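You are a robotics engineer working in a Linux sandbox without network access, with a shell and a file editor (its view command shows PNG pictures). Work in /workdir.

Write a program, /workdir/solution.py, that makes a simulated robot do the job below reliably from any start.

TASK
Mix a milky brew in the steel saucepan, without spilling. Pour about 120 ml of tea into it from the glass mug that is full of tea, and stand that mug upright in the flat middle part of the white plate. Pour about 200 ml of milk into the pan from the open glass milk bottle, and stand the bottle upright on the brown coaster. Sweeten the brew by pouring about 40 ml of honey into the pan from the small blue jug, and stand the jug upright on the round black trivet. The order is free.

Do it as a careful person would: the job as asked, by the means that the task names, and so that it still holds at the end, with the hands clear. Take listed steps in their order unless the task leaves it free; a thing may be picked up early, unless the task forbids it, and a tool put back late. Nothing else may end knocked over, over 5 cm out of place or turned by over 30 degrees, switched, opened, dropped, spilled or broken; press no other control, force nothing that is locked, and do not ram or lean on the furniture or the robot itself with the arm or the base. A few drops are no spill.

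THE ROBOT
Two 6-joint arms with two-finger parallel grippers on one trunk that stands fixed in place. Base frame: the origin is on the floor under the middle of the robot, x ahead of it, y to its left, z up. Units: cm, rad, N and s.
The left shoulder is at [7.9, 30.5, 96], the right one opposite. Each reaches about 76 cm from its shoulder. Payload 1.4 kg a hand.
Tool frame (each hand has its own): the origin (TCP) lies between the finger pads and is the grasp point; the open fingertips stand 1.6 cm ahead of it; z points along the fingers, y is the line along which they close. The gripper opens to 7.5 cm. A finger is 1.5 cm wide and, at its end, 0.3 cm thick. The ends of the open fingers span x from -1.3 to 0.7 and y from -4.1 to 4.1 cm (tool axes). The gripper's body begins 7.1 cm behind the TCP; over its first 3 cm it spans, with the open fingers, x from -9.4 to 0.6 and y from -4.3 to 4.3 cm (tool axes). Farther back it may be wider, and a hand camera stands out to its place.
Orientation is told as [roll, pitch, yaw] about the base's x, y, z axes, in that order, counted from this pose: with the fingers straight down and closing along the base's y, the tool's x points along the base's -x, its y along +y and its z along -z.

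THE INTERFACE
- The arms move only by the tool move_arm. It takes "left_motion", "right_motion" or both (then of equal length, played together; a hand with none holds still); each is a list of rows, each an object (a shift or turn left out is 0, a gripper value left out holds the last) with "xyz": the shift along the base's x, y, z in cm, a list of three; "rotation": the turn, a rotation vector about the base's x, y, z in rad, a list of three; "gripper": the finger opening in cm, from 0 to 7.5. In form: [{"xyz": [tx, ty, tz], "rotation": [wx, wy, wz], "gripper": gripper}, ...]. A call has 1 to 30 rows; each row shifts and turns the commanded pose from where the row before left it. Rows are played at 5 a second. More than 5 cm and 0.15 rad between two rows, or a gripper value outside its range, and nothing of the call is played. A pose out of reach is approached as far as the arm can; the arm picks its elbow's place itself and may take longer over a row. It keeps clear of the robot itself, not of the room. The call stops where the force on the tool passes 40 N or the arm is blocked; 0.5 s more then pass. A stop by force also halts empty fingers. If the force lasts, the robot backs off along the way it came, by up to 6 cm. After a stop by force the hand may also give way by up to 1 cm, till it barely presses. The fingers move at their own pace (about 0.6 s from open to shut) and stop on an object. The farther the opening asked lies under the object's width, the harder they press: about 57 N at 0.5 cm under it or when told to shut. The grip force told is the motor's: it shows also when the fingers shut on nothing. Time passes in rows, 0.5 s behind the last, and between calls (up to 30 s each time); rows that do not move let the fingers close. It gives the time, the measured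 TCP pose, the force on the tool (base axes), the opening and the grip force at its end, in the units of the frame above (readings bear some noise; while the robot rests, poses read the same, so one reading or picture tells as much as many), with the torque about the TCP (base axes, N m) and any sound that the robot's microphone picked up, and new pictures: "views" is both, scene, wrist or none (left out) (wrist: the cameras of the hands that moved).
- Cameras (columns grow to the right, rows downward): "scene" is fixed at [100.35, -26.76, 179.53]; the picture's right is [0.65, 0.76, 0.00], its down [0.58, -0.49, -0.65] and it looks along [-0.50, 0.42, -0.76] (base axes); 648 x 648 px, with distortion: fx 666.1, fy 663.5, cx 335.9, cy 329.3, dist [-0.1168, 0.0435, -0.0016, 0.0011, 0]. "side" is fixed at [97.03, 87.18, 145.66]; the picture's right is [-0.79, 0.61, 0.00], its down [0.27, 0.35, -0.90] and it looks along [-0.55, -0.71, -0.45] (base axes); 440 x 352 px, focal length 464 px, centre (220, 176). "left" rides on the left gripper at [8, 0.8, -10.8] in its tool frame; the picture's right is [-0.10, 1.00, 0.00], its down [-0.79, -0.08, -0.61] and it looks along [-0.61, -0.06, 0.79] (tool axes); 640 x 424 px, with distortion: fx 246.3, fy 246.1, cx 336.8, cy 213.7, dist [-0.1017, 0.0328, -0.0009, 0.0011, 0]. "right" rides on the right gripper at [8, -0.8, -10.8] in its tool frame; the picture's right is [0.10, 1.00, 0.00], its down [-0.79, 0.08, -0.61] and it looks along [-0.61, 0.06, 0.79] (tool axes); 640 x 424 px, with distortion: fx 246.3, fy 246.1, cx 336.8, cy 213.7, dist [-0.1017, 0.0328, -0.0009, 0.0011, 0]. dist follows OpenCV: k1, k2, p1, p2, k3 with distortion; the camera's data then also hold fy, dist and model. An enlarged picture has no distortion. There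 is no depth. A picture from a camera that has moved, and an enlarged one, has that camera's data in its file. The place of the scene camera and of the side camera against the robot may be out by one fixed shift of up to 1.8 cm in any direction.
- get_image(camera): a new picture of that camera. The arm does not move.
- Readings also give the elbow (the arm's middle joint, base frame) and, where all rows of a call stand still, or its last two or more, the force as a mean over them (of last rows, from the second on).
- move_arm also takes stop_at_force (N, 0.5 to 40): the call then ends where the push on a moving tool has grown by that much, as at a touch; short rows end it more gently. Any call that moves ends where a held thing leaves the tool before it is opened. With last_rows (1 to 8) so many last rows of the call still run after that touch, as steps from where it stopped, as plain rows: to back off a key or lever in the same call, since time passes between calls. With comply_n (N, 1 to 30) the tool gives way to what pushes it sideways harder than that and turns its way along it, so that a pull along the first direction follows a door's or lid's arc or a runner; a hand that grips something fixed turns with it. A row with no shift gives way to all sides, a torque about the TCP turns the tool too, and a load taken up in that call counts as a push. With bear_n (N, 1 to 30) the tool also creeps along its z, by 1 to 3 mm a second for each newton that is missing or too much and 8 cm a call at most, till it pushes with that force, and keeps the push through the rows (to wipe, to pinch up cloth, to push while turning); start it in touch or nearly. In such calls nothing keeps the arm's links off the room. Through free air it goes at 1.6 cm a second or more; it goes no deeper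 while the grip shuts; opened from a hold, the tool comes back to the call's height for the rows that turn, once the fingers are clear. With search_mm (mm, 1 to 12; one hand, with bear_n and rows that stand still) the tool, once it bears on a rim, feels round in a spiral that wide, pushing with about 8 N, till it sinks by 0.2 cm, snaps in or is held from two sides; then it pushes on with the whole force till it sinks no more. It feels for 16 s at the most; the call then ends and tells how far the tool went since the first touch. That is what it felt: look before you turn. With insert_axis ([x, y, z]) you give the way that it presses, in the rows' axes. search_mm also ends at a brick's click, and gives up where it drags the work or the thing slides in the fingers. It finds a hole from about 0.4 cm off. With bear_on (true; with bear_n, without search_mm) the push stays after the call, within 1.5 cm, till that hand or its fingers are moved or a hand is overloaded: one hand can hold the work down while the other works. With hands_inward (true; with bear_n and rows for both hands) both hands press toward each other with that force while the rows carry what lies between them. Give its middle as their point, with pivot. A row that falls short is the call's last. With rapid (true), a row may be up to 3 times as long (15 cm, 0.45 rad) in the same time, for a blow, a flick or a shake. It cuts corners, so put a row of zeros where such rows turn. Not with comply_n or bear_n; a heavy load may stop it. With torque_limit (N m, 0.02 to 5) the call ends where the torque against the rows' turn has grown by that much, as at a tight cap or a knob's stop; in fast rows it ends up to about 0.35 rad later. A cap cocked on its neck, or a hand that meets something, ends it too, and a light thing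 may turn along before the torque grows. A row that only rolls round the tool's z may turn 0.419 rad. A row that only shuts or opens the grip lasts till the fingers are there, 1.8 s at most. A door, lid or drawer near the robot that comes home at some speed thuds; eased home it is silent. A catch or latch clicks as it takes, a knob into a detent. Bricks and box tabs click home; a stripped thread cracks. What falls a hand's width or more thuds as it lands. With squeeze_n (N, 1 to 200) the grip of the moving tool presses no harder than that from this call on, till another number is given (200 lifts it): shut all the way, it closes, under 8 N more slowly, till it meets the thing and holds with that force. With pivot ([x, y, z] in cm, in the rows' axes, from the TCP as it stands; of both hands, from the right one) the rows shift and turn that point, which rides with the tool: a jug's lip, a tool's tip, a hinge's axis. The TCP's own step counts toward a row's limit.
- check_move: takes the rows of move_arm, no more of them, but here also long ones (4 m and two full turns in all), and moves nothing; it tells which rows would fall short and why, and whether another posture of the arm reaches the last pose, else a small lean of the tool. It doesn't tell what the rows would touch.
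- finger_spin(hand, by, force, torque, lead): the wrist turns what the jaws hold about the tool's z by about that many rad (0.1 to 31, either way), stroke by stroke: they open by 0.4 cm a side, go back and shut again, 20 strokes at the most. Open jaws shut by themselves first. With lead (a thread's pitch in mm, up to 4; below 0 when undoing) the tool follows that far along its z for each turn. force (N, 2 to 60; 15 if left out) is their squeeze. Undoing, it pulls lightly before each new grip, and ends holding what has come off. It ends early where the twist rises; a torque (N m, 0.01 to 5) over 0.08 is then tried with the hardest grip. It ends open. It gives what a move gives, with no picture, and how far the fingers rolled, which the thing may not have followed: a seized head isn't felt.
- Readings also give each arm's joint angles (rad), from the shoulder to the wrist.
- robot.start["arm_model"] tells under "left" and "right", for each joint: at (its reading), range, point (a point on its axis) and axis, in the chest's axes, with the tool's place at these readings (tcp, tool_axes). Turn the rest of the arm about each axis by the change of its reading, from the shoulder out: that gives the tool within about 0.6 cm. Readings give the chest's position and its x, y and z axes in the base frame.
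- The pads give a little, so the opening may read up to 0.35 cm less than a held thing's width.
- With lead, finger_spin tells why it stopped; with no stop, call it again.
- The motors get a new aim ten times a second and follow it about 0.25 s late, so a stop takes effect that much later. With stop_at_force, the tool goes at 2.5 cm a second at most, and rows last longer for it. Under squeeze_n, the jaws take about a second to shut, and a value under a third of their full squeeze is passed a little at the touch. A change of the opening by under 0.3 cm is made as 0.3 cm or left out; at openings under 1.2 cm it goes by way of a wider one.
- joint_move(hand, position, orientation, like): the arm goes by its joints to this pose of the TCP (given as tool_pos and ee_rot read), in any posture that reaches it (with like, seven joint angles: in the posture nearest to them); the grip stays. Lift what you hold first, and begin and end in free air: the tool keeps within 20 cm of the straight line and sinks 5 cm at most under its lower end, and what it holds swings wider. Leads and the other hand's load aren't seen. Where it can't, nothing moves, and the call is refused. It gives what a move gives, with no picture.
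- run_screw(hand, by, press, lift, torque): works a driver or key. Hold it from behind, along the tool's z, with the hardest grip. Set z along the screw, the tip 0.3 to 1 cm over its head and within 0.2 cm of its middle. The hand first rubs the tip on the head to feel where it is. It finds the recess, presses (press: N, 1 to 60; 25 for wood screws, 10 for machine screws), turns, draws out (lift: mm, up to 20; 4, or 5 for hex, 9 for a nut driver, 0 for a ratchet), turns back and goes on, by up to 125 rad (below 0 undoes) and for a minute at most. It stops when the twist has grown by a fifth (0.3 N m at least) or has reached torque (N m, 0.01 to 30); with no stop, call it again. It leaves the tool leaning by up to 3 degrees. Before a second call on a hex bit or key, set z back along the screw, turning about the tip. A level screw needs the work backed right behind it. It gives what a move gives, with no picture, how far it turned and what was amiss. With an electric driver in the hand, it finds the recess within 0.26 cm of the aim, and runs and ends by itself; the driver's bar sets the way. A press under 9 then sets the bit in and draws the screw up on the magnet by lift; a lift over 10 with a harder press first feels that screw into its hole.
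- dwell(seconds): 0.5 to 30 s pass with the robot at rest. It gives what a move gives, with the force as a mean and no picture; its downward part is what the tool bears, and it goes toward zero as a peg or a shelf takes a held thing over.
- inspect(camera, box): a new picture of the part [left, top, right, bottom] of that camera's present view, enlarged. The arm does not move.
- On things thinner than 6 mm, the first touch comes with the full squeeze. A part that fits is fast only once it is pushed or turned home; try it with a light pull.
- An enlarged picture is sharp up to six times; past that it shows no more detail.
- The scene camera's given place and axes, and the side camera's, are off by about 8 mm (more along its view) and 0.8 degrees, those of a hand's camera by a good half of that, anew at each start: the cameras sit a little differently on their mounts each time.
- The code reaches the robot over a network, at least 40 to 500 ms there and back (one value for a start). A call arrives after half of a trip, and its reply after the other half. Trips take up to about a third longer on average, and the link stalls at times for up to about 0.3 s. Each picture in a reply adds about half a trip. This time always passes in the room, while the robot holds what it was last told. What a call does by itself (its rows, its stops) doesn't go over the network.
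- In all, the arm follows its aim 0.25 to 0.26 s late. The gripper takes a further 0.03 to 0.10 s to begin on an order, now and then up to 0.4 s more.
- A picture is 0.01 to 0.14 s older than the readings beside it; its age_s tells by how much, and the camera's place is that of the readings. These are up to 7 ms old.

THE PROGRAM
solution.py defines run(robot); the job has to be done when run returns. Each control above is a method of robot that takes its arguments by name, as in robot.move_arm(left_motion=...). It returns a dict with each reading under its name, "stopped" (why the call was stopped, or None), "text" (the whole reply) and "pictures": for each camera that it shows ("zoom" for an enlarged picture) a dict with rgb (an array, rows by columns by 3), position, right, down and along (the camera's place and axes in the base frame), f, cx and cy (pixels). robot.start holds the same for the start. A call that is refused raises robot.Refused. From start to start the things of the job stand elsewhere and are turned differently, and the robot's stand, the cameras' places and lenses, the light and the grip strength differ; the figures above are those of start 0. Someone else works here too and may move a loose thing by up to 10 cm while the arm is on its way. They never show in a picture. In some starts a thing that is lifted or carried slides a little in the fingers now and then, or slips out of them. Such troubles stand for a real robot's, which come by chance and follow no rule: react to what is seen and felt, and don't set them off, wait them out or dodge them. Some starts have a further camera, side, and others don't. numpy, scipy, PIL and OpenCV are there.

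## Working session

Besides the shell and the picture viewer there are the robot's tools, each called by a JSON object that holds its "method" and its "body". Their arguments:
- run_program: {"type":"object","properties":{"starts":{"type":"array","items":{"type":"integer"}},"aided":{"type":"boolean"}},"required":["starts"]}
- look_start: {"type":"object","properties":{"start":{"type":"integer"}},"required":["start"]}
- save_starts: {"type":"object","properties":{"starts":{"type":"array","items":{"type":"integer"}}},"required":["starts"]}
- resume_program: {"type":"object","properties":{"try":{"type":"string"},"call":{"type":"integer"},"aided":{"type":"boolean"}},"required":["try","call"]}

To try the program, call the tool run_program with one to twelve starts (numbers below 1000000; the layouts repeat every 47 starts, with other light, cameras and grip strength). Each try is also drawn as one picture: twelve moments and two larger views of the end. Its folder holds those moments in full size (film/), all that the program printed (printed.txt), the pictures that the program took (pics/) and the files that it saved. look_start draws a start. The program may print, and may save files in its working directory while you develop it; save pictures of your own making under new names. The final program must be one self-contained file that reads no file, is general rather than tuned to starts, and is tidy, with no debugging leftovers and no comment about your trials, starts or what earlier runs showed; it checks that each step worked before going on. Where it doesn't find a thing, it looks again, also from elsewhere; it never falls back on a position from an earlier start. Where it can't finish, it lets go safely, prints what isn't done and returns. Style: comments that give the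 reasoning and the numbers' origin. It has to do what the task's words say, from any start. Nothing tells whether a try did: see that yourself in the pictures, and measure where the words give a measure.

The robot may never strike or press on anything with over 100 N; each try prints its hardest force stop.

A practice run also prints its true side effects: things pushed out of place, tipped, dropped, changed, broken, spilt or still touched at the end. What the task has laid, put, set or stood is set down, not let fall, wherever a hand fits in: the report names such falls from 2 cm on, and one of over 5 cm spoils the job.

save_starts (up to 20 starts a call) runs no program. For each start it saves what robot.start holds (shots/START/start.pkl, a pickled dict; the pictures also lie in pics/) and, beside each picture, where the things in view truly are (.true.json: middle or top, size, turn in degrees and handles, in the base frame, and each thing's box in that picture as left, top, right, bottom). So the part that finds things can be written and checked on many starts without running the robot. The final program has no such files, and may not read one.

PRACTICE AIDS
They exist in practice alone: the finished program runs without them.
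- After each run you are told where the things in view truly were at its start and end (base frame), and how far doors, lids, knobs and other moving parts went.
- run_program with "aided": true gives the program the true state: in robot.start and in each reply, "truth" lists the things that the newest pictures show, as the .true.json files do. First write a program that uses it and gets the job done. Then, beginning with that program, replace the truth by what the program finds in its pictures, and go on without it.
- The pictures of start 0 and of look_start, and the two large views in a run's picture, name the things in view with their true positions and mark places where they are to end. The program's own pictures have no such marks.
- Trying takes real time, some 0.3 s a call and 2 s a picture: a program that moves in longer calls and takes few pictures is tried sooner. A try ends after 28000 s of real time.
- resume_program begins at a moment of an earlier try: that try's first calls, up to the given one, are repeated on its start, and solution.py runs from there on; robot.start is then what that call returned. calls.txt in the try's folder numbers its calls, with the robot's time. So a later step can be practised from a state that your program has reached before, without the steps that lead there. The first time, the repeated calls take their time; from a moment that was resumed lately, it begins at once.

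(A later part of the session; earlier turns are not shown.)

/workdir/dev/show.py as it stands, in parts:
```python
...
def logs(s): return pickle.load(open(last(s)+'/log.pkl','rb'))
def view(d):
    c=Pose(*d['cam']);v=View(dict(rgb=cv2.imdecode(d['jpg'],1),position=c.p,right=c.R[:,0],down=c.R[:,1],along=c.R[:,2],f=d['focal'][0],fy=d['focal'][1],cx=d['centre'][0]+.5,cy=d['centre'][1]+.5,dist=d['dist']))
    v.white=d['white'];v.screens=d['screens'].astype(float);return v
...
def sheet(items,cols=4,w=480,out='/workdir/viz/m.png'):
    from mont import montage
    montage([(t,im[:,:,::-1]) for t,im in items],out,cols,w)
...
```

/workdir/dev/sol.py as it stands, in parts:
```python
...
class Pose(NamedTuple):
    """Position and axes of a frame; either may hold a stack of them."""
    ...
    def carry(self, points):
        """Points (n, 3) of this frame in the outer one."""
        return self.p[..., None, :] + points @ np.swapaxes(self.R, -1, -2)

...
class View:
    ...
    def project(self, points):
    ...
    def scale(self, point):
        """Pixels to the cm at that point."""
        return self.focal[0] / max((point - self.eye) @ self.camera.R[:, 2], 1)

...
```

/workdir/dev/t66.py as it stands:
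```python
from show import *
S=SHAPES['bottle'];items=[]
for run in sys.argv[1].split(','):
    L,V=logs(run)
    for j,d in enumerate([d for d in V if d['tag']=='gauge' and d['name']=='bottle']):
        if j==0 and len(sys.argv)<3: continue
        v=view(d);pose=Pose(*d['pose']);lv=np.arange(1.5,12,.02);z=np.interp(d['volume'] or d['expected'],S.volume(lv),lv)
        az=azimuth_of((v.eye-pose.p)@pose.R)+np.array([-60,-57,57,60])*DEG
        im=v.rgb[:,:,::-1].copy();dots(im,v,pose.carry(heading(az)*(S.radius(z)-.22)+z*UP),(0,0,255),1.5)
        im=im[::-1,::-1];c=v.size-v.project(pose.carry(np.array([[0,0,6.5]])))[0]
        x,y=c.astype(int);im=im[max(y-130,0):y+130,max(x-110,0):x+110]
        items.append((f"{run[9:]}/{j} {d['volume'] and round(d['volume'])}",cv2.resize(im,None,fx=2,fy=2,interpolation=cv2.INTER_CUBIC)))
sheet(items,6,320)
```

{"method": "run_program", "body": {"starts": [107,108,109,110,111,113,114,115,116,117,176,149]}}

```text
start 107: the program ran to its end; ended at 597 s after 371 calls; force stops 0; side effects: none; picture: runs/034_start107/film.png
truly, at the start (base frame, cm): glass mug middle [51.1, 5.9, 96.1], turned -135.0 degrees; steel saucepan middle [57.0, 16.0, 96.2], turned -90.0 degrees; white plate top [46.6, -18.4, 90.8], turned -85.0 degrees; glass milk bottle middle [63.2, 46.2, 99.4], turned 173.0 degrees; coaster top [49.4, 57.6, 90.6], turned 11.0 degrees; milk jug middle [40.4, 27.8, 95.0], turned 78.0 degrees; trivet top [70.0, 2.0, 91.8], turned -90.0 degrees; teaspoon middle [45.0, -40.0, 90.7], turned 0.0 degrees; white plate middle [46.6, -18.4, 91.0], turned -85.0 degrees; coaster middle [49.4, 57.6, 90.3], turned 11.0 degrees; tea cupboard drawer middle [59.2, -37.5, 77.9], slid to 0.0 (shut 0.0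, open 47.5); top drawer unit drawer middle [59.1, 25.0, 77.9], slid to 0.0 (shut 0.0, open 47.5); tea strainer middle [66.5, -25.0, 92.4], turned 82.0 degrees; second drawer unit drawer middle [59.1, 25.0, 63.5], slid to 0.0 (shut 0.0, open 47.5); ginger slice middle [69.8, -49.2, 91.7], turned -90.0 degrees; ginger slice middle [68.2, -53.7, 91.7], turned -43.0 degrees
truly, at the end (base frame, cm): glass mug middle [45.9, -17.4, 96.9], turned 134.0 degrees; steel saucepan middle [57.0, 16.0, 96.2], turned -90.0 degrees; white plate top [46.6, -18.4, 90.8], turned -85.0 degrees; glass milk bottle middle [49.8, 57.4, 100.0], turned -168.0 degrees; coaster top [49.5, 57.6, 90.6], turned 11.0 degrees; milk jug middle [72.4, -0.3, 96.8], turned -3.0 degrees; trivet top [70.0, 2.0, 91.8], turned -90.0 degrees; teaspoon middle [45.0, -40.0, 90.7], turned 0.0 degrees; coaster middle [49.5, 57.6, 90.3], turned 11.0 degrees
truly, parts that move: tea cupboard drawer slides from 0 (shut) to 475 (open) mm: 0 at the start, 0 to 0 on the way, 0 at the end; top drawer unit drawer slides from 0 (shut) to 475 (open) mm: 0 at the start, 0 to 0 on the way, 0 at the end; second drawer unit drawer slides from 0 (shut) to 475 (open) mm: 0 at the start, 0 to 0 on the way, 0 at the end; cooktop plus key slides from 0 (shut) to 2 (open) mm: -0 at the start, -0 to -0 on the way, -0 at the end; cooktop minus key slides from 0 (shut) to 2 (open) mm: -0 at the start, -0 to -0 on the way, -0 at the end; cooktop power key slides from 0 (shut) to 2 (open) mm: -0 at the start, -0 to -0 on the way, -0 at the end; pan cupboard drawer slides from 0 (shut) to 475 (open) mm: 0 at the start, 0 to 0 on the way, 0 at the end
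jug top 80.3; mug 208 -> 115 bias 4.1; bottle 343 -> 200 bias 4.8; t 596 calls 371

start 108: the program ran to its end; ended at 670 s after 421 calls; force stops 0; side effects: none; picture: runs/034_start108/film.png
truly, at the start (base frame, cm): glass mug middle [56.1, 0.9, 96.1], turned -135.0 degrees; steel saucepan middle [62.0, 11.0, 96.2], turned -90.0 degrees; white plate top [54.2, -22.8, 90.8], turned -91.0 degrees; glass milk bottle middle [59.8, 48.2, 99.4], turned -50.0 degrees; coaster top [44.4, 43.6, 90.6], turned -81.0 degrees; milk jug middle [43.7, 19.4, 95.0], turned -76.0 degrees; trivet top [75.0, -3.0, 91.8], turned -90.0 degrees; coaster middle [44.4, 43.6, 90.3], turned -81.0 degrees; white plate middle [54.2, -22.8, 91.0], turned -91.0 degrees; teaspoon middle [50.0, -45.0, 90.7], turned 0.0 degrees; top drawer unit drawer middle [64.1, 20.0, 77.9], slid to 0.0 (shut 0.0, open 47.5); tea cupboard drawer middle [64.2, -42.5, 77.9], slid to 0.0 (shut 0.0, open 47.5); tea strainer middle [71.5, -30.0, 92.4], turned 82.0 degrees; second drawer unit drawer middle [64.1, 20.0, 63.5], slid to 0.0 (shut 0.0, open 47.5)
truly, at the end (base frame, cm): glass mug middle [53.4, -22.7, 96.9], turned -154.0 degrees; steel saucepan middle [62.8, 10.9, 96.2], turned -86.0 degrees; white plate top [54.2, -22.8, 90.8], turned -91.0 degrees; glass milk bottle middle [44.6, 43.9, 100.0], turned 20.0 degrees; coaster top [44.6, 43.7, 90.6], turned -81.0 degrees; milk jug middle [75.6, -5.6, 96.8], turned 19.0 degrees; trivet top [75.0, -3.0, 91.8], turned -90.0 degrees; coaster middle [44.6, 43.7, 90.3], turned -81.0 degrees; teaspoon middle [50.0, -45.0, 90.7], turned 0.0 degrees
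truly, parts that move: top drawer unit drawer slides from 0 (shut) to 475 (open) mm: 0 at the start, 0 to 0 on the way, 0 at the end; tea cupboard drawer slides from 0 (shut) to 475 (open) mm: 0 at the start, 0 to 0 on the way, 0 at the end; second drawer unit drawer slides from 0 (shut) to 475 (open) mm: 0 at the start, 0 to 0 on the way, 0 at the end; cooktop plus key slides from 0 (shut) to 2 (open) mm: -0 at the start, -0 to -0 on the way, -0 at the end; cooktop minus key slides from 0 (shut) to 2 (open) mm: -0 at the start, -0 to -0 on the way, -0 at the end; cooktop power key slides from 0 (shut) to 2 (open) mm: -0 at the start, -0 to -0 on the way, -0 at the end; pan cupboard drawer slides from 0 (shut) to 475 (open) mm: 0 at the start, 0 to 0 on the way, 0 at the end
jug top 83.5; mug 207 -> 115 bias 3.3; bottle 344 -> 200 bias 4.0; t 669 calls 421

start 109: the program ran to its end; ended at 735 s after 367 calls; force stops 0; side effects: none; picture: runs/034_start109/film.png
truly, at the start (base frame, cm): glass mug middle [51.1, 5.9, 96.1], turned -135.0 degrees; steel saucepan middle [57.0, 16.0, 96.2], turned -90.0 degrees; white plate top [48.5, -19.4, 90.8], turned -170.0 degrees; glass milk bottle middle [55.4, 48.2, 99.4], turned -153.0 degrees; coaster top [41.8, 58.0, 90.6], turned -170.0 degrees; milk jug middle [41.4, 15.3, 95.0], turned -110.0 degrees; trivet top [70.0, 2.0, 91.8], turned -90.0 degrees; teaspoon middle [45.0, -40.0, 90.7], turned 0.0 degrees; white plate middle [48.5, -19.4, 91.0], turned -170.0 degrees; coaster middle [41.8, 58.0, 90.3], turned -170.0 degrees; top drawer unit drawer middle [59.1, 25.0, 77.9], slid to 0.0 (shut 0.0, open 47.5); tea cupboard drawer middle [59.2, -37.5, 77.9], slid to 0.0 (shut 0.0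, open 47.5); tea strainer middle [66.5, -25.0, 92.4], turned 82.0 degrees; second drawer unit drawer middle [59.1, 25.0, 63.5], slid to 0.0 (shut 0.0, open 47.5); ginger slice middle [69.8, -49.2, 91.7], turned -90.0 degrees; ginger slice middle [68.2, -53.7, 91.7], turned -43.0 degrees
truly, at the end (base frame, cm): glass mug middle [47.8, -18.4, 96.9], turned 141.0 degrees; steel saucepan middle [57.0, 16.0, 96.2], turned -90.0 degrees; white plate top [48.5, -19.4, 90.8], turned -170.0 degrees; glass milk bottle middle [42.0, 58.8, 100.0], turned -72.0 degrees; coaster top [41.9, 58.2, 90.6], turned -170.0 degrees; milk jug middle [70.5, 1.3, 96.8], turned 40.0 degrees; trivet top [70.0, 2.0, 91.8], turned -90.0 degrees; coaster middle [41.9, 58.2, 90.3], turned -170.0 degrees; teaspoon middle [45.0, -40.0, 90.7], turned 0.0 degrees
truly, parts that move: top drawer unit drawer slides from 0 (shut) to 475 (open) mm: 0 at the start, 0 to 0 on the way, 0 at the end; tea cupboard drawer slides from 0 (shut) to 475 (open) mm: 0 at the start, 0 to 0 on the way, 0 at the end; second drawer unit drawer slides from 0 (shut) to 475 (open) mm: 0 at the start, 0 to 0 on the way, 0 at the end; cooktop plus key slides from 0 (shut) to 2 (open) mm: -0 at the start, -0 to -0 on the way, -0 at the end; cooktop minus key slides from 0 (shut) to 2 (open) mm: -0 at the start, -0 to -0 on the way, -0 at the end
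jug top 80.0; mug 211 -> 117 bias 3.7; bottle 346 -> 200 bias 5.0; t 733 calls 367

start 110: the program ran to its end; ended at 627 s after 373 calls; force stops 0; side effects: none; picture: runs/034_start110/film.png
truly, at the start (base frame, cm): glass mug middle [51.1, 0.9, 96.1], turned -135.0 degrees; steel saucepan middle [57.0, 11.0, 96.2], turned -90.0 degrees; white plate top [45.7, -24.9, 90.8], turned 66.0 degrees; glass milk bottle middle [57.0, 41.5, 99.4], turned 99.0 degrees; coaster top [41.8, 52.0, 90.6], turned 76.0 degrees; milk jug middle [41.4, 10.3, 95.0], turned -110.0 degrees; trivet top [70.0, -3.0, 91.8], turned -90.0 degrees; white plate middle [45.7, -24.9, 91.0], turned 66.0 degrees; coaster middle [41.8, 52.0, 90.3], turned 76.0 degrees; teaspoon middle [45.0, -45.0, 90.7], turned 0.0 degrees; top drawer unit drawer middle [59.1, 20.0, 77.9], slid to 0.0 (shut 0.0, open 47.5); tea cupboard drawer middle [59.2, -42.5, 77.9], slid to 0.0 (shut 0.0, open 47.5); tea strainer middle [66.5, -30.0, 92.4], turned 82.0 degrees; second drawer unit drawer middle [59.1, 20.0, 63.5], slid to 0.0 (shut 0.0, open 47.5)
truly, at the end (base frame, cm): glass mug middle [44.8, -24.3, 96.9], turned 155.0 degrees; steel saucepan middle [57.0, 11.0, 96.2], turned -90.0 degrees; white plate top [45.7, -24.9, 90.8], turned 66.0 degrees; glass milk bottle middle [42.1, 52.5, 100.0], turned 108.0 degrees; coaster top [42.2, 52.2, 90.6], turned 76.0 degrees; milk jug middle [71.5, -2.5, 96.8], turned 11.0 degrees; trivet top [70.0, -3.0, 91.8], turned -90.0 degrees; coaster middle [42.2, 52.2, 90.3], turned 76.0 degrees; teaspoon middle [45.0, -45.0, 90.7], turned 0.0 degrees; white plate middle [45.7, -24.9, 91.0], turned 66.0 degrees
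truly, parts that move: top drawer unit drawer slides from 0 (shut) to 475 (open) mm: 0 at the start, 0 to 0 on the way, 0 at the end; tea cupboard drawer slides from 0 (shut) to 475 (open) mm: 0 at the start, 0 to 0 on the way, 0 at the end; second drawer unit drawer slides from 0 (shut) to 475 (open) mm: 0 at the start, 0 to 0 on the way, 0 at the end; cooktop plus key slides from 0 (shut) to 2 (open) mm: -0 at the start, -0 to -0 on the way, -0 at the end; cooktop minus key slides from 0 (shut) to 2 (open) mm: -0 at the start, -0 to -0 on the way, -0 at the end; cooktop power key slides from 0 (shut) to 2 (open) mm: -0 at the start, -0 to -0 on the way, -0 at the end; pan cupboard drawer slides from 0 (shut) to 475 (open) mm: 0 at the start, 0 to 0 on the way, 0 at the end
jug top 79.8; mug 209 -> 120 bias 3.1; bottle 338 -> 204 bias 3.6; t 625 calls 373

start 111: the program ran to its end; ended at 646 s after 423 calls; force stops 0; side effects: none; picture: runs/034_start111/film.png
truly, at the start (base frame, cm): glass mug middle [51.1, -24.1, 96.1], turned -135.0 degrees; steel saucepan middle [57.0, -14.0, 96.2], turned -90.0 degrees; white plate top [49.0, -41.0, 90.8], turned -90.0 degrees; glass milk bottle middle [65.7, 10.3, 99.4], turned 15.0 degrees; coaster top [39.2, 18.6, 90.6], turned -101.0 degrees; milk jug middle [40.5, -8.2, 95.0], turned -101.0 degrees; trivet top [70.0, -28.0, 91.8], turned -90.0 degrees; coaster middle [39.2, 18.6, 90.3], turned -101.0 degrees; white plate middle [49.0, -41.0, 91.0], turned -90.0 degrees; cooktop plus key middle [67.8, 37.6, 95.8], slid to -0.0 (shut 0.0, open 0.2); top drawer unit drawer middle [59.1, -5.0, 77.9], slid to 0.0 (shut 0.0, open 47.5); cooktop minus key middle [67.8, 42.7, 95.8], slid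 to -0.0 (shut 0.0, open 0.2); trivet middle [70.0, -28.0, 90.9], turned -90.0 degrees; pan cupboard drawer middle [59.2, 57.5, 77.9], slid to 0.0 (shut 0.0, open 47.5); tea strainer middle [66.5, -55.0, 92.4], turned 82.0 degrees; teaspoon middle [45.0, -70.0, 90.7], turned 0.0 degrees
truly, at the end (base frame, cm): glass mug middle [48.0, -41.2, 96.9], turned -168.0 degrees; steel saucepan middle [57.0, -14.0, 96.2], turned -90.0 degrees; white plate top [49.0, -41.0, 90.8], turned -90.0 degrees; glass milk bottle middle [38.6, 19.5, 100.0], turned 117.0 degrees; coaster top [39.3, 18.6, 90.6], turned -100.0 degrees; milk jug middle [71.6, -28.4, 96.8], turned 48.0 degrees; trivet top [70.0, -28.0, 91.8], turned -90.0 degrees; white plate middle [49.0, -41.0, 91.0], turned -90.0 degrees; coaster middle [39.3, 18.6, 90.3], turned -100.0 degrees; teaspoon middle [45.0, -70.0, 90.7], turned 0.0 degrees
truly, parts that move: cooktop plus key slides from 0 (shut) to 2 (open) mm: -0 at the start, -0 to -0 on the way, -0 at the end; top drawer unit drawer slides from 0 (shut) to 475 (open) mm: 0 at the start, 0 to 0 on the way, 0 at the end; cooktop minus key slides from 0 (shut) to 2 (open) mm: -0 at the start, -0 to -0 on the way, -0 at the end; pan cupboard drawer slides from 0 (shut) to 475 (open) mm: 0 at the start, 0 to 0 on the way, 0 at the end; second drawer unit drawer slides from 0 (shut) to 475 (open) mm: 0 at the start, 0 to 0 on the way, 0 at the end; cooktop power key slides from 0 (shut) to 2 (open) mm: -0 at the start, -0 to -0 on the way, -0 at the end
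jug top 80.4; mug 202 -> 118 bias 2.3; bottle 333 -> 200 bias 5.3; t 644 calls 423

start 113: the program ran to its end; ended at 820 s after 538 calls; force stops 0; side effects: none; picture: runs/034_start113/film.png
truly, at the start (base frame, cm): glass mug middle [51.1, 5.9, 96.1], turned -135.0 degrees; steel saucepan middle [57.0, 16.0, 96.2], turned -90.0 degrees; white plate top [43.4, -18.6, 90.8], turned -79.0 degrees; glass milk bottle middle [55.8, 42.4, 99.4], turned -108.0 degrees; coaster top [40.8, 47.9, 90.6], turned 93.0 degrees; milk jug middle [40.6, 21.3, 95.0], turned 69.0 degrees; trivet top [70.0, 2.0, 91.8], turned -90.0 degrees; teaspoon middle [45.0, -40.0, 90.7], turned 0.0 degrees; coaster middle [40.8, 47.9, 90.3], turned 93.0 degrees; white plate middle [43.4, -18.6, 91.0], turned -79.0 degrees; top drawer unit drawer middle [59.1, 25.0, 77.9], slid to 0.0 (shut 0.0, open 47.5); tea cupboard drawer middle [59.2, -37.5, 77.9], slid to 0.0 (shut 0.0, open 47.5); second drawer unit drawer middle [59.1, 25.0, 63.5], slid to 0.0 (shut 0.0, open 47.5); tea strainer middle [66.5, -25.0, 92.4], turned 82.0 degrees; ginger slice middle [68.2, -53.7, 91.7], turned -43.0 degrees; ginger slice middle [69.8, -49.2, 91.7], turned -90.0 degrees
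truly, at the end (base frame, cm): glass mug middle [43.5, -20.8, 96.9], turned -100.0 degrees; steel saucepan middle [57.4, 15.9, 96.2], turned -88.0 degrees; white plate top [43.4, -18.6, 90.8], turned -79.0 degrees; glass milk bottle middle [40.6, 47.8, 100.0], turned -50.0 degrees; coaster top [41.1, 48.2, 90.6], turned 92.0 degrees; milk jug middle [72.0, 1.4, 96.8], turned 49.0 degrees; trivet top [70.0, 2.0, 91.8], turned -90.0 degrees; coaster middle [41.1, 48.2, 90.3], turned 92.0 degrees; teaspoon middle [45.0, -40.0, 90.7], turned 0.0 degrees
truly, parts that move: top drawer unit drawer slides from 0 (shut) to 475 (open) mm: 0 at the start, 0 to 0 on the way, 0 at the end; tea cupboard drawer slides from 0 (shut) to 475 (open) mm: 0 at the start, 0 to 0 on the way, 0 at the end; second drawer unit drawer slides from 0 (shut) to 475 (open) mm: 0 at the start, 0 to 0 on the way, 0 at the end; cooktop plus key slides from 0 (shut) to 2 (open) mm: -0 at the start, -0 to -0 on the way, -0 at the end; cooktop minus key slides from 0 (shut) to 2 (open) mm: -0 at the start, -0 to -0 on the way, -0 at the end
jug top 79.5; mug 198 -> 117 bias 3.0; bottle 333 -> 208 bias 4.6; t 818 calls 538

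start 114: the program ran to its end; ended at 759 s after 504 calls; force stops 0; side effects: none; picture: runs/034_start114/film.png
truly, at the start (base frame, cm): glass mug middle [51.1, -4.1, 96.1], turned -135.0 degrees; steel saucepan middle [57.0, 6.0, 96.2], turned -90.0 degrees; white plate top [44.8, -28.4, 90.8], turned -166.0 degrees; glass milk bottle middle [46.5, 47.1, 99.4], turned -1.0 degrees; coaster top [40.7, 24.5, 90.6], turned 4.0 degrees; milk jug middle [41.4, 5.3, 95.0], turned -110.0 degrees; trivet top [70.0, -8.0, 91.8], turned -90.0 degrees; coaster middle [40.7, 24.5, 90.3], turned 4.0 degrees; white plate middle [44.8, -28.4, 91.0], turned -166.0 degrees; teaspoon middle [45.0, -50.0, 90.7], turned 0.0 degrees; tea cupboard drawer middle [59.2, -47.5, 77.9], slid to 0.0 (shut 0.0, open 47.5); top drawer unit drawer middle [59.1, 15.0, 77.9], slid to 0.0 (shut 0.0, open 47.5); tea strainer middle [66.5, -35.0, 92.4], turned 82.0 degrees; second drawer unit drawer middle [59.1, 15.0, 63.5], slid to 0.0 (shut 0.0, open 47.5)
truly, at the end (base frame, cm): glass mug middle [43.4, -28.2, 96.9], turned 162.0 degrees; steel saucepan middle [57.2, 5.9, 96.2], turned -89.0 degrees; white plate top [44.8, -28.4, 90.8], turned -166.0 degrees; glass milk bottle middle [41.2, 24.6, 100.0], turned 29.0 degrees; coaster top [40.9, 24.5, 90.6], turned 4.0 degrees; milk jug middle [71.9, -7.5, 96.8], turned 16.0 degrees; trivet top [70.0, -8.0, 91.8], turned -90.0 degrees; teaspoon middle [45.0, -50.0, 90.7], turned 0.0 degrees; coaster middle [40.9, 24.5, 90.3], turned 4.0 degrees; white plate middle [44.8, -28.4, 91.0], turned -166.0 degrees
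truly, parts that move: tea cupboard drawer slides from 0 (shut) to 475 (open) mm: 0 at the start, 0 to 0 on the way, 0 at the end; top drawer unit drawer slides from 0 (shut) to 475 (open) mm: 0 at the start, 0 to 0 on the way, 0 at the end; second drawer unit drawer slides from 0 (shut) to 475 (open) mm: 0 at the start, 0 to 0 on the way, 0 at the end; cooktop plus key slides from 0 (shut) to 2 (open) mm: -0 at the start, -0 to -0 on the way, -0 at the end; cooktop minus key slides from 0 (shut) to 2 (open) mm: -0 at the start, -0 to -0 on the way, -0 at the end; cooktop power key slides from 0 (shut) to 2 (open) mm: -0 at the start, -0 to -0 on the way, -0 at the end
jug top 78.3; Trouble: the mug has slid too far in the fingers, and is to be taken anew
mug 204 -> 114 bias 1.5; bottle 341 -> 197 bias 4.2; t 757 calls 504

start 115: the program ran to its end; ended at 582 s after 374 calls; force stops 0; side effects: none; picture: runs/034_start115/film.png
truly, at the start (base frame, cm): glass mug middle [51.1, 5.9, 96.1], turned -135.0 degrees; steel saucepan middle [57.0, 16.0, 96.2], turned -90.0 degrees; white plate top [48.6, -15.1, 90.8], turned -88.0 degrees; glass milk bottle middle [67.5, 42.3, 99.4], turned -23.0 degrees; coaster top [45.1, 56.3, 90.6], turned -141.0 degrees; milk jug middle [38.9, 23.4, 95.0], turned -83.0 degrees; trivet top [70.0, 2.0, 91.8], turned -90.0 degrees; teaspoon middle [45.0, -40.0, 90.7], turned 0.0 degrees; white plate middle [48.6, -15.1, 91.0], turned -88.0 degrees; coaster middle [45.1, 56.3, 90.3], turned -141.0 degrees; tea cupboard drawer middle [59.2, -37.5, 77.9], slid to 0.0 (shut 0.0, open 47.5); top drawer unit drawer middle [59.1, 25.0, 77.9], slid to 0.0 (shut 0.0, open 47.5); tea strainer middle [66.5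, -25.0, 92.4], turned 82.0 degrees; second drawer unit drawer middle [59.1, 25.0, 63.5], slid to 0.0 (shut 0.0, open 47.5); ginger slice middle [69.8, -49.2, 91.7], turned -90.0 degrees; ginger slice middle [68.2, -53.7, 91.7], turned -43.0 degrees
truly, at the end (base frame, cm): glass mug middle [48.0, -14.6, 96.9], turned 155.0 degrees; steel saucepan middle [57.0, 16.0, 96.2], turned -90.0 degrees; white plate top [48.6, -15.1, 90.8], turned -88.0 degrees; glass milk bottle middle [45.9, 55.9, 100.0], turned 11.0 degrees; coaster top [45.2, 56.3, 90.6], turned -141.0 degrees; milk jug middle [71.2, 2.9, 96.8], turned 22.0 degrees; trivet top [70.0, 2.0, 91.8], turned -90.0 degrees; coaster middle [45.2, 56.3, 90.3], turned -141.0 degrees; teaspoon middle [45.0, -40.0, 90.7], turned 0.0 degrees
truly, parts that move: tea cupboard drawer slides from 0 (shut) to 475 (open) mm: 0 at the start, 0 to 0 on the way, 0 at the end; top drawer unit drawer slides from 0 (shut) to 475 (open) mm: 0 at the start, 0 to 0 on the way, 0 at the end; second drawer unit drawer slides from 0 (shut) to 475 (open) mm: 0 at the start, 0 to 0 on the way, 0 at the end; cooktop plus key slides from 0 (shut) to 2 (open) mm: -0 at the start, -0 to -0 on the way, -0 at the end; cooktop minus key slides from 0 (shut) to 2 (open) mm: -0 at the start, -0 to -0 on the way, -0 at the end; cooktop power key slides from 0 (shut) to 2 (open) mm: -0 at the start, -0 to -0 on the way, -0 at the end
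jug top 79.9; mug 206 -> 122 bias 4.0; bottle 336 -> 204 bias 3.6; t 580 calls 374

start 116: the program ran to its end; ended at 713 s after 371 calls; force stops 0; side effects: none; picture: runs/034_start116/film.png
truly, at the start (base frame, cm): glass mug middle [51.1, 5.9, 96.1], turned -135.0 degrees; steel saucepan middle [57.0, 16.0, 96.2], turned -90.0 degrees; white plate top [49.0, -11.0, 90.8], turned -90.0 degrees; glass milk bottle middle [53.1, 55.1, 99.4], turned -5.0 degrees; coaster top [41.0, 50.5, 90.6], turned 125.0 degrees; milk jug middle [41.4, 15.3, 95.0], turned -110.0 degrees; trivet top [70.0, 2.0, 91.8], turned -90.0 degrees; teaspoon middle [45.0, -40.0, 90.7], turned 0.0 degrees; coaster middle [41.0, 50.5, 90.3], turned 125.0 degrees; white plate middle [49.0, -11.0, 91.0], turned -90.0 degrees; top drawer unit drawer middle [59.1, 25.0, 77.9], slid to 0.0 (shut 0.0, open 47.5); tea cupboard drawer middle [59.2, -37.5, 77.9], slid to 0.0 (shut 0.0, open 47.5); tea strainer middle [66.5, -25.0, 92.4], turned 82.0 degrees; second drawer unit drawer middle [59.1, 25.0, 63.5], slid to 0.0 (shut 0.0, open 47.5); ginger slice middle [69.8, -49.2, 91.7], turned -90.0 degrees; ginger slice middle [68.2, -53.7, 91.7], turned -43.0 degrees
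truly, at the end (base frame, cm): glass mug middle [48.0, -10.3, 96.9], turned 148.0 degrees; steel saucepan middle [57.0, 16.0, 96.2], turned -90.0 degrees; white plate top [49.0, -11.0, 90.8], turned -90.0 degrees; glass milk bottle middle [40.9, 50.9, 100.0], turned 67.0 degrees; coaster top [41.0, 50.5, 90.6], turned 125.0 degrees; milk jug middle [72.0, 0.5, 96.8], turned 24.0 degrees; trivet top [70.0, 2.0, 91.8], turned -90.0 degrees; coaster middle [41.0, 50.5, 90.3], turned 125.0 degrees; teaspoon middle [45.0, -40.0, 90.7], turned 0.0 degrees
truly, parts that move: top drawer unit drawer slides from 0 (shut) to 475 (open) mm: 0 at the start, 0 to 0 on the way, 0 at the end; tea cupboard drawer slides from 0 (shut) to 475 (open) mm: 0 at the start, 0 to 0 on the way, 0 at the end; second drawer unit drawer slides from 0 (shut) to 475 (open) mm: 0 at the start, 0 to 0 on the way, 0 at the end; cooktop plus key slides from 0 (shut) to 2 (open) mm: -0 at the start, -0 to -0 on the way, -0 at the end; cooktop minus key slides from 0 (shut) to 2 (open) mm: -0 at the start, -0 to -0 on the way, -0 at the end; cooktop power key slides from 0 (shut) to 2 (open) mm: -0 at the start, -0 to -0 on the way, -0 at the end
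jug top 78.7; mug 207 -> 113 bias 3.7; bottle 337 -> 184 bias 6.0; t 711 calls 371

start 117: the program ran to its end; ended at 724 s after 416 calls; force stops 1, the hardest at 40 N; side effects: none; picture: runs/034_start117/film.png
truly, at the start (base frame, cm): glass mug middle [51.1, -14.1, 96.1], turned -135.0 degrees; steel saucepan middle [57.0, -4.0, 96.2], turned -90.0 degrees; white plate top [49.0, -31.0, 90.8], turned -90.0 degrees; glass milk bottle middle [54.2, 26.9, 99.4], turned -137.0 degrees; coaster top [39.3, 35.6, 90.6], turned -178.0 degrees; milk jug middle [41.4, -4.7, 95.0], turned -110.0 degrees; trivet top [70.0, -18.0, 91.8], turned -90.0 degrees; coaster middle [39.3, 35.6, 90.3], turned -178.0 degrees; white plate middle [49.0, -31.0, 91.0], turned -90.0 degrees; teaspoon middle [45.0, -60.0, 90.7], turned 0.0 degrees; top drawer unit drawer middle [59.1, 5.0, 77.9], slid to 0.0 (shut 0.0, open 47.5); tea strainer middle [66.5, -45.0, 92.4], turned 82.0 degrees; tea cupboard drawer middle [59.2, -57.5, 77.9], slid to 0.0 (shut 0.0, open 47.5); trivet middle [70.0, -18.0, 90.9], turned -90.0 degrees; second drawer unit drawer middle [59.1, 5.0, 63.5], slid to 0.0 (shut 0.0, open 47.5); cooktop plus key middle [67.8, 47.6, 95.8], slid to -0.0 (shut 0.0, open 0.2)
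truly, at the end (base frame, cm): glass mug middle [48.1, -30.9, 96.9], turned -154.0 degrees; steel saucepan middle [57.0, -4.0, 96.2], turned -90.0 degrees; white plate top [49.0, -31.0, 90.8], turned -90.0 degrees; glass milk bottle middle [40.3, 36.0, 100.0], turned -140.0 degrees; coaster top [39.8, 35.7, 90.6], turned -178.0 degrees; milk jug middle [69.7, -17.1, 96.8], turned -119.0 degrees; coaster middle [39.8, 35.7, 90.3], turned -178.0 degrees; teaspoon middle [45.0, -60.0, 90.7], turned 0.0 degrees; white plate middle [49.0, -31.0, 91.0], turned -90.0 degrees
truly, parts that move: top drawer unit drawer slides from 0 (shut) to 475 (open) mm: 0 at the start, 0 to 0 on the way, 0 at the end; tea cupboard drawer slides from 0 (shut) to 475 (open) mm: 0 at the start, 0 to 0 on the way, 0 at the end; second drawer unit drawer slides from 0 (shut) to 475 (open) mm: 0 at the start, 0 to 0 on the way, 0 at the end; cooktop plus key slides from 0 (shut) to 2 (open) mm: -0 at the start, -0 to -0 on the way, -0 at the end; cooktop minus key slides from 0 (shut) to 2 (open) mm: -0 at the start, -0 to -0 on the way, -0 at the end; cooktop power key slides from 0 (shut) to 2 (open) mm: -0 at the start, -0 to -0 on the way, -0 at the end; pan cupboard drawer slides from 0 (shut) to 475 (open) mm: 0 at the start, 0 to 0 on the way, 0 at the end
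Trouble: stopped in row 5 (right hand): the force on the tool passed its limit at 40 N (the reading
jug top 78.1; mug 200 -> 124 bias 0.9; bottle 345 -> 205 bias 4.6; t 722 calls 416

start 176: the program ran to its end; ended at 776 s after 416 calls; force stops 0; side effects: none; picture: runs/034_start176/film.png
truly, at the start (base frame, cm): glass mug middle [56.1, 10.9, 96.1], turned -135.0 degrees; steel saucepan middle [62.0, 21.0, 96.2], turned -90.0 degrees; white plate top [54.0, -6.0, 90.8], turned -90.0 degrees; glass milk bottle middle [67.1, 47.7, 99.4], turned -96.0 degrees; coaster top [44.9, 56.4, 90.6], turned -76.0 degrees; milk jug middle [44.5, 27.6, 95.0], turned 90.0 degrees; trivet top [75.0, 7.0, 91.8], turned -90.0 degrees; teaspoon middle [50.0, -35.0, 90.7], turned 0.0 degrees; coaster middle [44.9, 56.4, 90.3], turned -76.0 degrees; white plate middle [54.0, -6.0, 91.0], turned -90.0 degrees; top drawer unit drawer middle [64.1, 30.0, 77.9], slid to 0.0 (shut 0.0, open 47.5); tea cupboard drawer middle [64.2, -32.5, 77.9], slid to 0.0 (shut 0.0, open 47.5); second drawer unit drawer middle [64.1, 30.0, 63.5], slid to 0.0 (shut 0.0, open 47.5); tea strainer middle [71.5, -20.0, 92.4], turned 82.0 degrees
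truly, at the end (base frame, cm): glass mug middle [53.2, -5.8, 96.9], turned 154.0 degrees; steel saucepan middle [61.7, 21.0, 96.2], turned -91.0 degrees; white plate top [54.0, -6.0, 90.8], turned -90.0 degrees; glass milk bottle middle [45.4, 56.1, 100.0], turned 0.0 degrees; coaster top [45.1, 56.5, 90.6], turned -76.0 degrees; milk jug middle [73.3, 7.5, 96.8], turned -11.0 degrees; trivet top [75.0, 7.0, 91.8], turned -90.0 degrees; coaster middle [45.1, 56.5, 90.3], turned -76.0 degrees; teaspoon middle [50.0, -35.0, 90.7], turned 0.0 degrees
truly, parts that move: top drawer unit drawer slides from 0 (shut) to 475 (open) mm: 0 at the start, 0 to 0 on the way, 0 at the end; tea cupboard drawer slides from 0 (shut) to 475 (open) mm: 0 at the start, 0 to 0 on the way, 0 at the end; second drawer unit drawer slides from 0 (shut) to 475 (open) mm: 0 at the start, 0 to 0 on the way, 0 at the end; cooktop plus key slides from 0 (shut) to 2 (open) mm: -0 at the start, -0 to -0 on the way, -0 at the end; cooktop minus key slides from 0 (shut) to 2 (open) mm: -0 at the start, -0 to -0 on the way, -0 at the end; cooktop power key slides from 0 (shut) to 2 (open) mm: -0 at the start, -0 to -0 on the way, -0 at the end
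mug 209 -> 120 bias 2.3; jug top 80.9; bottle 342 -> 203 bias 4.1; t 774 calls 416

start 149: the program ran to its end; ended at 755 s after 385 calls; force stops 0; side effects: none; picture: runs/034_start149/film.png
truly, at the start (base frame, cm): glass mug middle [51.1, -24.1, 96.1], turned -135.0 degrees; steel saucepan middle [57.0, -14.0, 96.2], turned -90.0 degrees; white plate top [49.0, -41.0, 90.8], turned -90.0 degrees; glass milk bottle middle [40.3, 14.3, 99.4], turned 174.0 degrees; coaster top [46.1, 27.3, 90.6], turned -68.0 degrees; milk jug middle [38.9, -9.5, 95.0], turned 70.0 degrees; trivet top [70.0, -28.0, 91.8], turned -90.0 degrees; coaster middle [46.1, 27.3, 90.3], turned -68.0 degrees; white plate middle [49.0, -41.0, 91.0], turned -90.0 degrees; cooktop plus key middle [67.8, 37.6, 95.8], slid to -0.0 (shut 0.0, open 0.2); trivet middle [70.0, -28.0, 90.9], turned -90.0 degrees; top drawer unit drawer middle [59.1, -5.0, 77.9], slid to 0.0 (shut 0.0, open 47.5); cooktop minus key middle [67.8, 42.7, 95.8], slid to -0.0 (shut 0.0, open 0.2); pan cupboard drawer middle [59.2, 57.5, 77.9], slid to 0.0 (shut 0.0, open 47.5); tea strainer middle [66.5, -55.0, 92.4], turned 82.0 degrees; teaspoon middle [45.0, -70.0, 90.7], turned 0.0 degrees
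truly, at the end (base frame, cm): glass mug middle [48.0, -41.0, 96.9], turned -178.0 degrees; steel saucepan middle [57.0, -14.0, 96.2], turned -90.0 degrees; glass milk bottle middle [46.6, 27.1, 100.0], turned -180.0 degrees; coaster top [46.4, 27.3, 90.6], turned -68.0 degrees; milk jug middle [70.6, -28.3, 96.8], turned 48.0 degrees; trivet top [70.0, -28.0, 91.8], turned -90.0 degrees; white plate middle [49.0, -41.0, 91.0], turned -90.0 degrees; coaster middle [46.4, 27.3, 90.3], turned -68.0 degrees; teaspoon middle [45.0, -70.0, 90.7], turned 0.0 degrees
truly, parts that move: cooktop plus key slides from 0 (shut) to 2 (open) mm: -0 at the start, -0 to -0 on the way, -0 at the end; top drawer unit drawer slides from 0 (shut) to 475 (open) mm: 0 at the start, 0 to 0 on the way, 0 at the end; cooktop minus key slides from 0 (shut) to 2 (open) mm: -0 at the start, -0 to -0 on the way, -0 at the end; pan cupboard drawer slides from 0 (shut) to 475 (open) mm: 0 at the start, 0 to 0 on the way, 0 at the end; second drawer unit drawer slides from 0 (shut) to 475 (open) mm: 0 at the start, 0 to 0 on the way, 0 at the end; tea cupboard drawer slides from 0 (shut) to 475 (open) mm: 0 at the start, 0 to 0 on the way, 0 at the end; cooktop power key slides from 0 (shut) to 2 (open) mm: -0 at the start, -0 to -0 on the way, -0 at the end
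jug top 79.7; mug 204 -> 117 bias 2.6; bottle 341 -> 191 bias 5.2; t 752 calls 385
```

```bash
cd /workdir/dev; export OMP_NUM_THREADS=1 OPENBLAS_NUM_THREADS=1; grep -n "" ../runs/034_start117/out.txt | cut -c1-260 | awk '{print} /Trouble/{c=12} c&&!--c{exit}' | tail -45; python3 t66.py 034_start107,034_start108,034_start109,034_start110,034_start111,034_start113,034_start114,034_start115,034_start116,034_start117,034_start176,034_start149
```

```text
21:   #35 t=75.6 right n=15 [ 40.14  -5.84 104.86] F [-4.1 -3.7 -2.5] w 7.49 0.0 
22:aim [-0.22  1.1   0.24] [1.42 2.65] 0.29829679209853005 0.88
23:   #38 t=78.7 right n=6 [ 40.82  -3.7  104.35] F [-4.2 -3.  -2.5] w 7.49 0.1 
24:   #39 t=80.3 right n=4 [ 40.75  -3.49 104.18] F [-5.7 -4.1 -3.4] w 7.49 0.1 
25:home [-0.09  0.03 -0.19] [ 0.21 -0.2 ] 0.87
26:   #41 t=82.8 right n=6 [ 41.49  -2.82 102.01] F [-0.4 -1.8  1.9] w 7.49 0.1 
27:   #42 t=84.3 right n=4 [ 41.52  -2.81 101.64] F [-1.  -1.5  0.2] w 7.49 0.1 
28:home [-0.15 -0.07 -0.02] [ 0.13 -0.13] 0.85
29:   #44 t=86.8 right n=6 [42.25 -2.23 99.3 ] F [ 0.1 -0.2  1.6] w 7.49 0.0 
30:home [-0.12 -0.08 -0.04] [ 0.18 -0.06] 0.84
31:   #46 t=88.9 right n=4 [42.2  -2.32 99.06] F [1.6 0.4 1.7] w 7.49 0.1 
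32:   #47 t=90.7 right n=4 [42.22 -2.27 99.11] F [1.7 1.3 3.2] w 5.98 60.0 
33:shut jug 5.98
34:hold jug [ 0.  0. -0.] [0. 0. 0.] [0.47 0.42] 5.98
35:   #49 t=93.5 right n=7 [42.28 -2.24 99.21] F [ 3.5  2.  -1.3] w 5.98 59.9 
36:   #50 t=95.8 right n=8 [ 42.13  -2.26 103.42] F [-4.  -3.9 -6. ] w 5.98 60.0 
37:hold jug [-0.1  -0.03 -0.09] [0.39 0.08 0.16] [0.51 0.4 ] 5.98
38:hold jug [-0.1  -0.03 -0.09] [0.39 0.08 0.16] [0.51 0.51] 5.98
39:put jug [42.2   8.78 90.  ] 2.08
40:travel (-0.5, 3.0, 6.0) 1
41:   #53 t=99.7 right n=9 [ 41.02   5.86 102.98] F [-6.7 -6.6 -8.5] w 5.98 60.4 
42:doubt mug side 0.47 [ 0.06 -0.12  0.  ] 0.68
43:  found (array([ 0.2 , -0.56,  0.  ]), 6) 0.89
44:   #57 t=102.8 right n=4 [ 40.69   5.99 102.56] F [-5.1 -4.5 -5.1] w 5.98 59.9 
45:hold jug [-0.1  -0.03 -0.09] [0.39 0.08 0.16] [0.51 0.53] 5.98
46:plumb held None
47:load scene [ 0.31 -0.44 -0.36] [ 1.31 -1.96] [ 0.13 -0.12] 0.94
48:load side [0.07 0.28 0.05] [-0.58 -2.79] [ 0.13 -0.12] 1.12
49:load shift [ 0.08 -0.08 -0.04]
50:   #61 t=106.1 right n=4 [ 40.67   6.03 102.57] F [-4.2 -4.8 -6.3] w 5.98 59.7 
51:   #62 t=108.7 right n=9 [ 42.18   9.87 100.5 ] F [-7.  -7.6 -7.5] w 5.98 59.8 
52:   #63 t=110.3 right n=4 [42.06  9.87 99.83] F [-8.7 -9.2 -8.2] w 5.98 59.4 
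53:   #64 t=111.9 right n=10 [42.2   9.93 99.31] F [-0.2  0.7 -0.5] w 5.98 59.4 stopped in row 5 (right hand): the force on the tool passed its limit at 40 N (the readings are from after the stop); the commanded pose is now the measured one stops so far: 1, th
54:Trouble: stopped in row 5 (right hand): the force on the tool passed its limit at 40 N (the readings are from after the stop); the commanded pose is now the measured one
55:hold jug [-0.1  -0.03 -0.09] [0.39 0.08 0.16] [0.46 0.46] 5.98
56:put jug [42.2   8.78 90.  ] 2.08
57:travel (0.0, 0.3, 3.8) 1
58:   #66 t=114.8 right n=7 [ 40.4    5.85 100.53] F [ 5.5  5.9 -0.1] w 5.98 59.8  stops so far: 1, the hardest at 40 N
59:doubt mug side 0.47 [ 0.02 -0.1   0.  ] 0.65
60:  found (array([ 0.16, -0.58,  0.  ]), -2) 0.9
61:   #70 t=118.1 right n=5 [ 40.57   5.95 101.69] F [ 8.4  7.6 -0.6] w 5.98 60.5  stops so far: 1, the hardest at 40 N
62:   #71 t=119.7 right n=4 [ 40.79   5.87 102.5 ] F [ 0.2  1.5 -3.8] w 5.98 59.4  stops so far: 1, the hardest at 40 N
63:hold jug [-0.1  -0.03 -0.09] [0.39 0.08 0.16] [0.52 0.52] 5.98
64:plumb held None
65:load scene [ 0.12 -0.27 -0.52] [ 1.43 -1.82] [0.18 0.04] 0.95
```

View /workdir/viz/m.png

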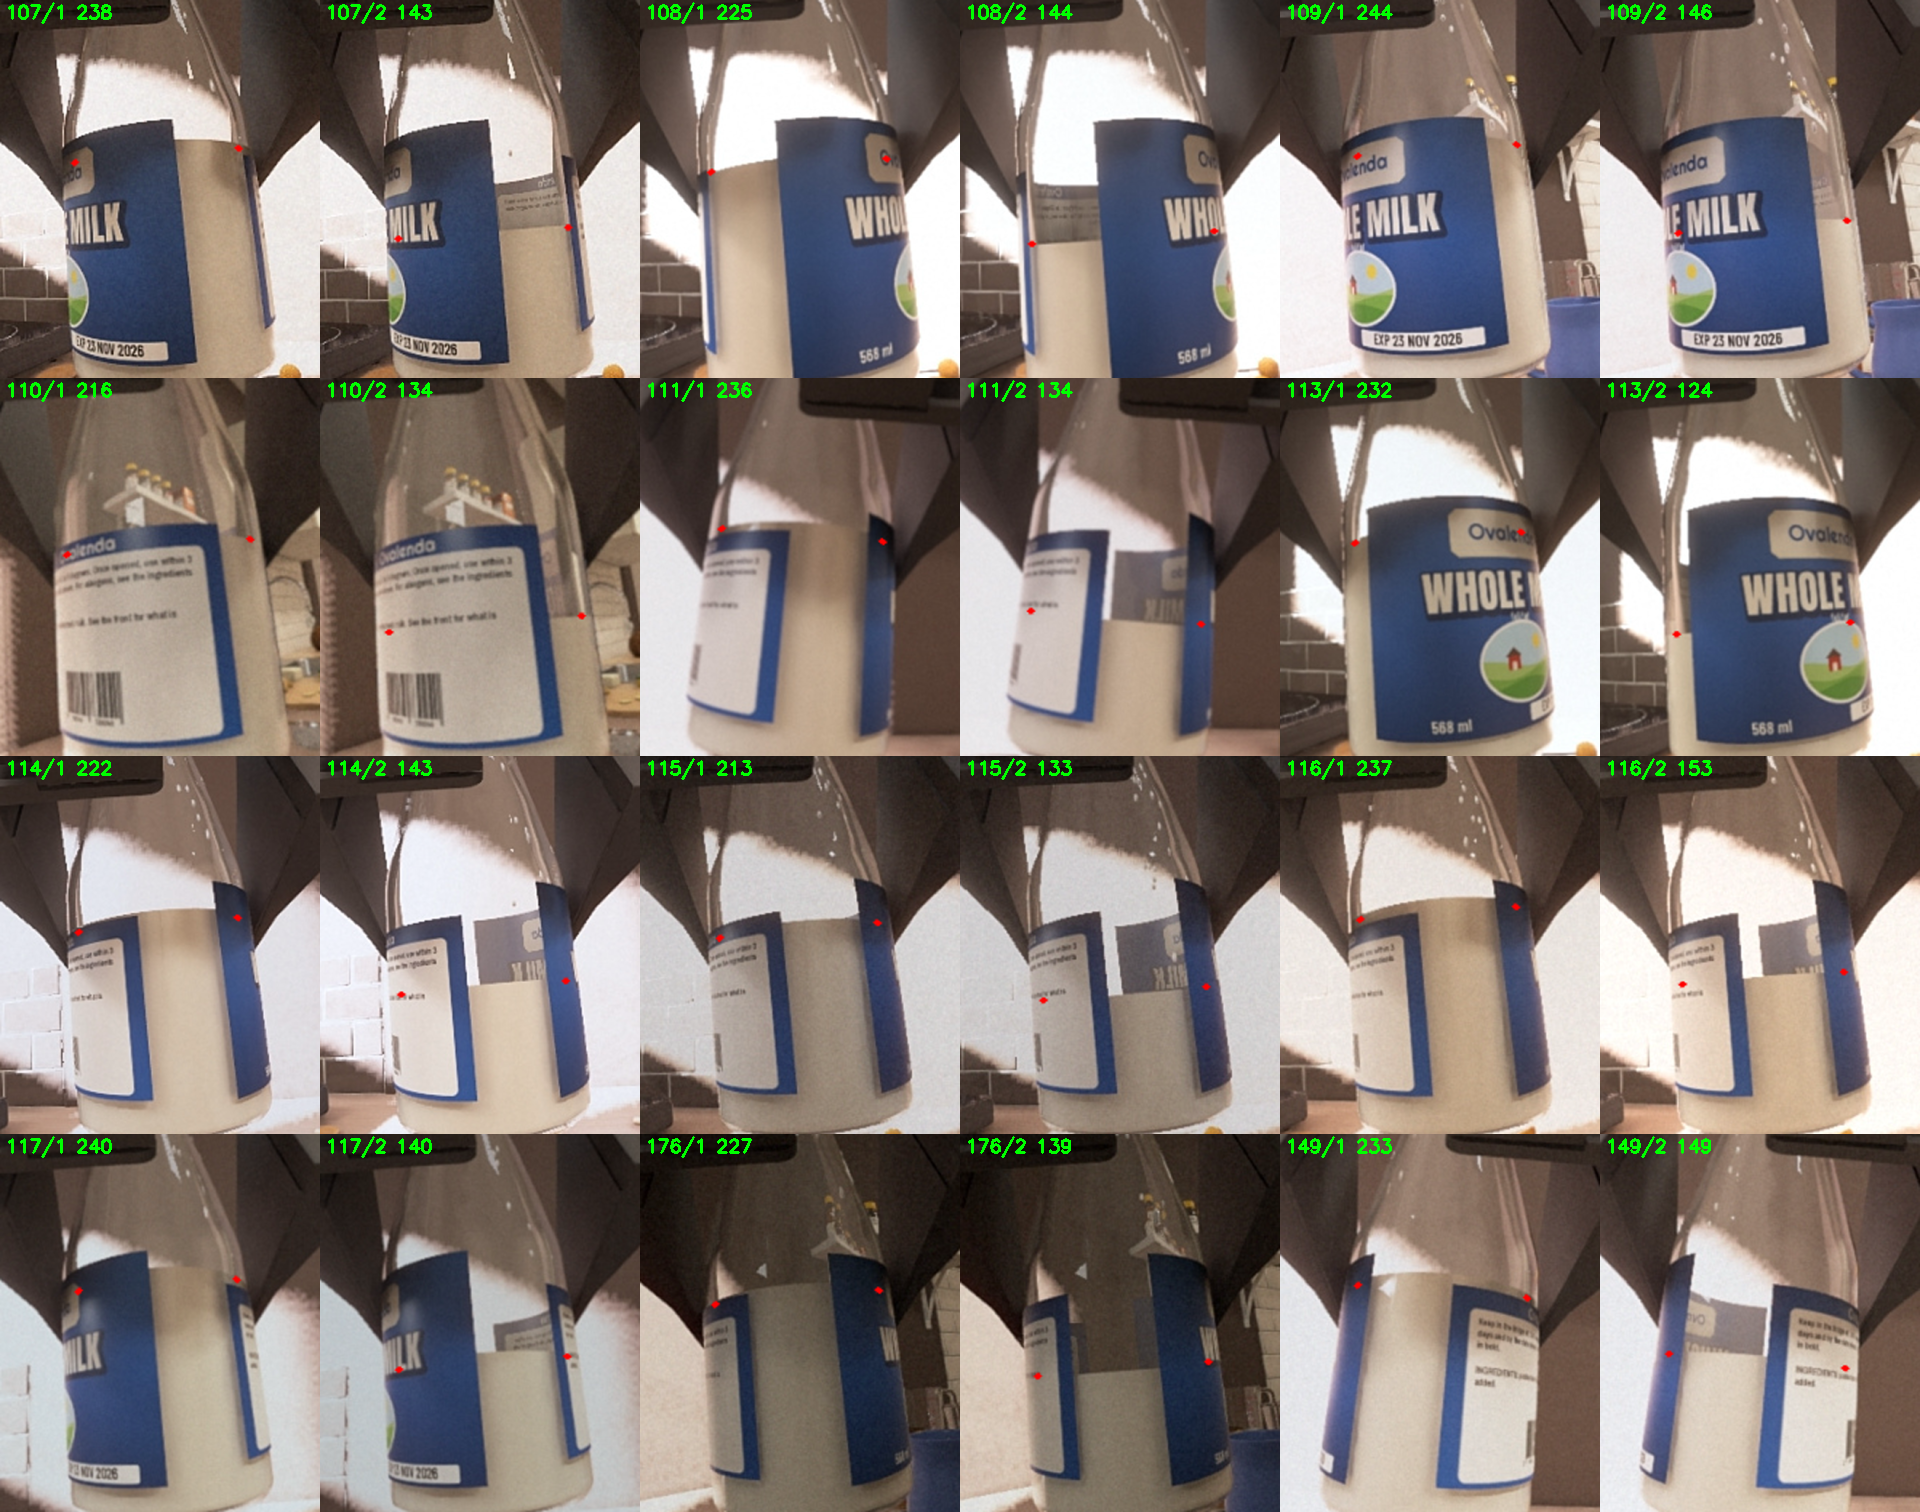

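```bash
cd /workdir/dev; export OMP_NUM_THREADS=1 OPENBLAS_NUM_THREADS=1; grep -l "honey\|'jug'" t*.py p*.py | xargs ls -lt | head -14 | awk '{print $NF,$(NF-1)}'; python3 - <<'EOF'
from show import *
items=[]
for s in (107,108,110,114,115,116):
    L,V=logs(f'034_start{s}')
    ver=[d for d in V if d['tag']=='verify scene' and d['name']=='jug']
    home=[d for d in V if d['tag']=='aim' and d['name']=='jug']
    for d in (ver[0],ver[-1],home[-2],home[-1]):
        v=view(d);p=Pose(*d['pose']);c=v.project(p.carry(np.array([[0,0,9.0]])))[0];r=int(5*v.scale(p.p+[0,0,9]))
        im=cv2.getRectSubPix(v.rgb[:,:,::-1].copy(),(2*r,2*r),tuple(map(float,c)))
        im=(255*(im/255.)**0.55).astype(np.uint8)
        if v.camera.R[2,1]>0.05: im=im[::-1,::-1].copy()
        items.append((f"{s} {d['tag']}",cv2.resize(im,(320,320),interpolation=cv2.INTER_CUBIC)))
sheet(items,8,240)
EOF
```

```text
truthmap.py 02:59
t75.py 02:59
t72.py 02:39
t58.py 23:44
t57.py 23:40
t56.py 23:40
t55.py 23:40
t53.py 23:36
t52.py 23:35
t29.py 21:56
p12.py 21:09
t25.py 15:49
t24.py 15:47
th.py 15:45
```

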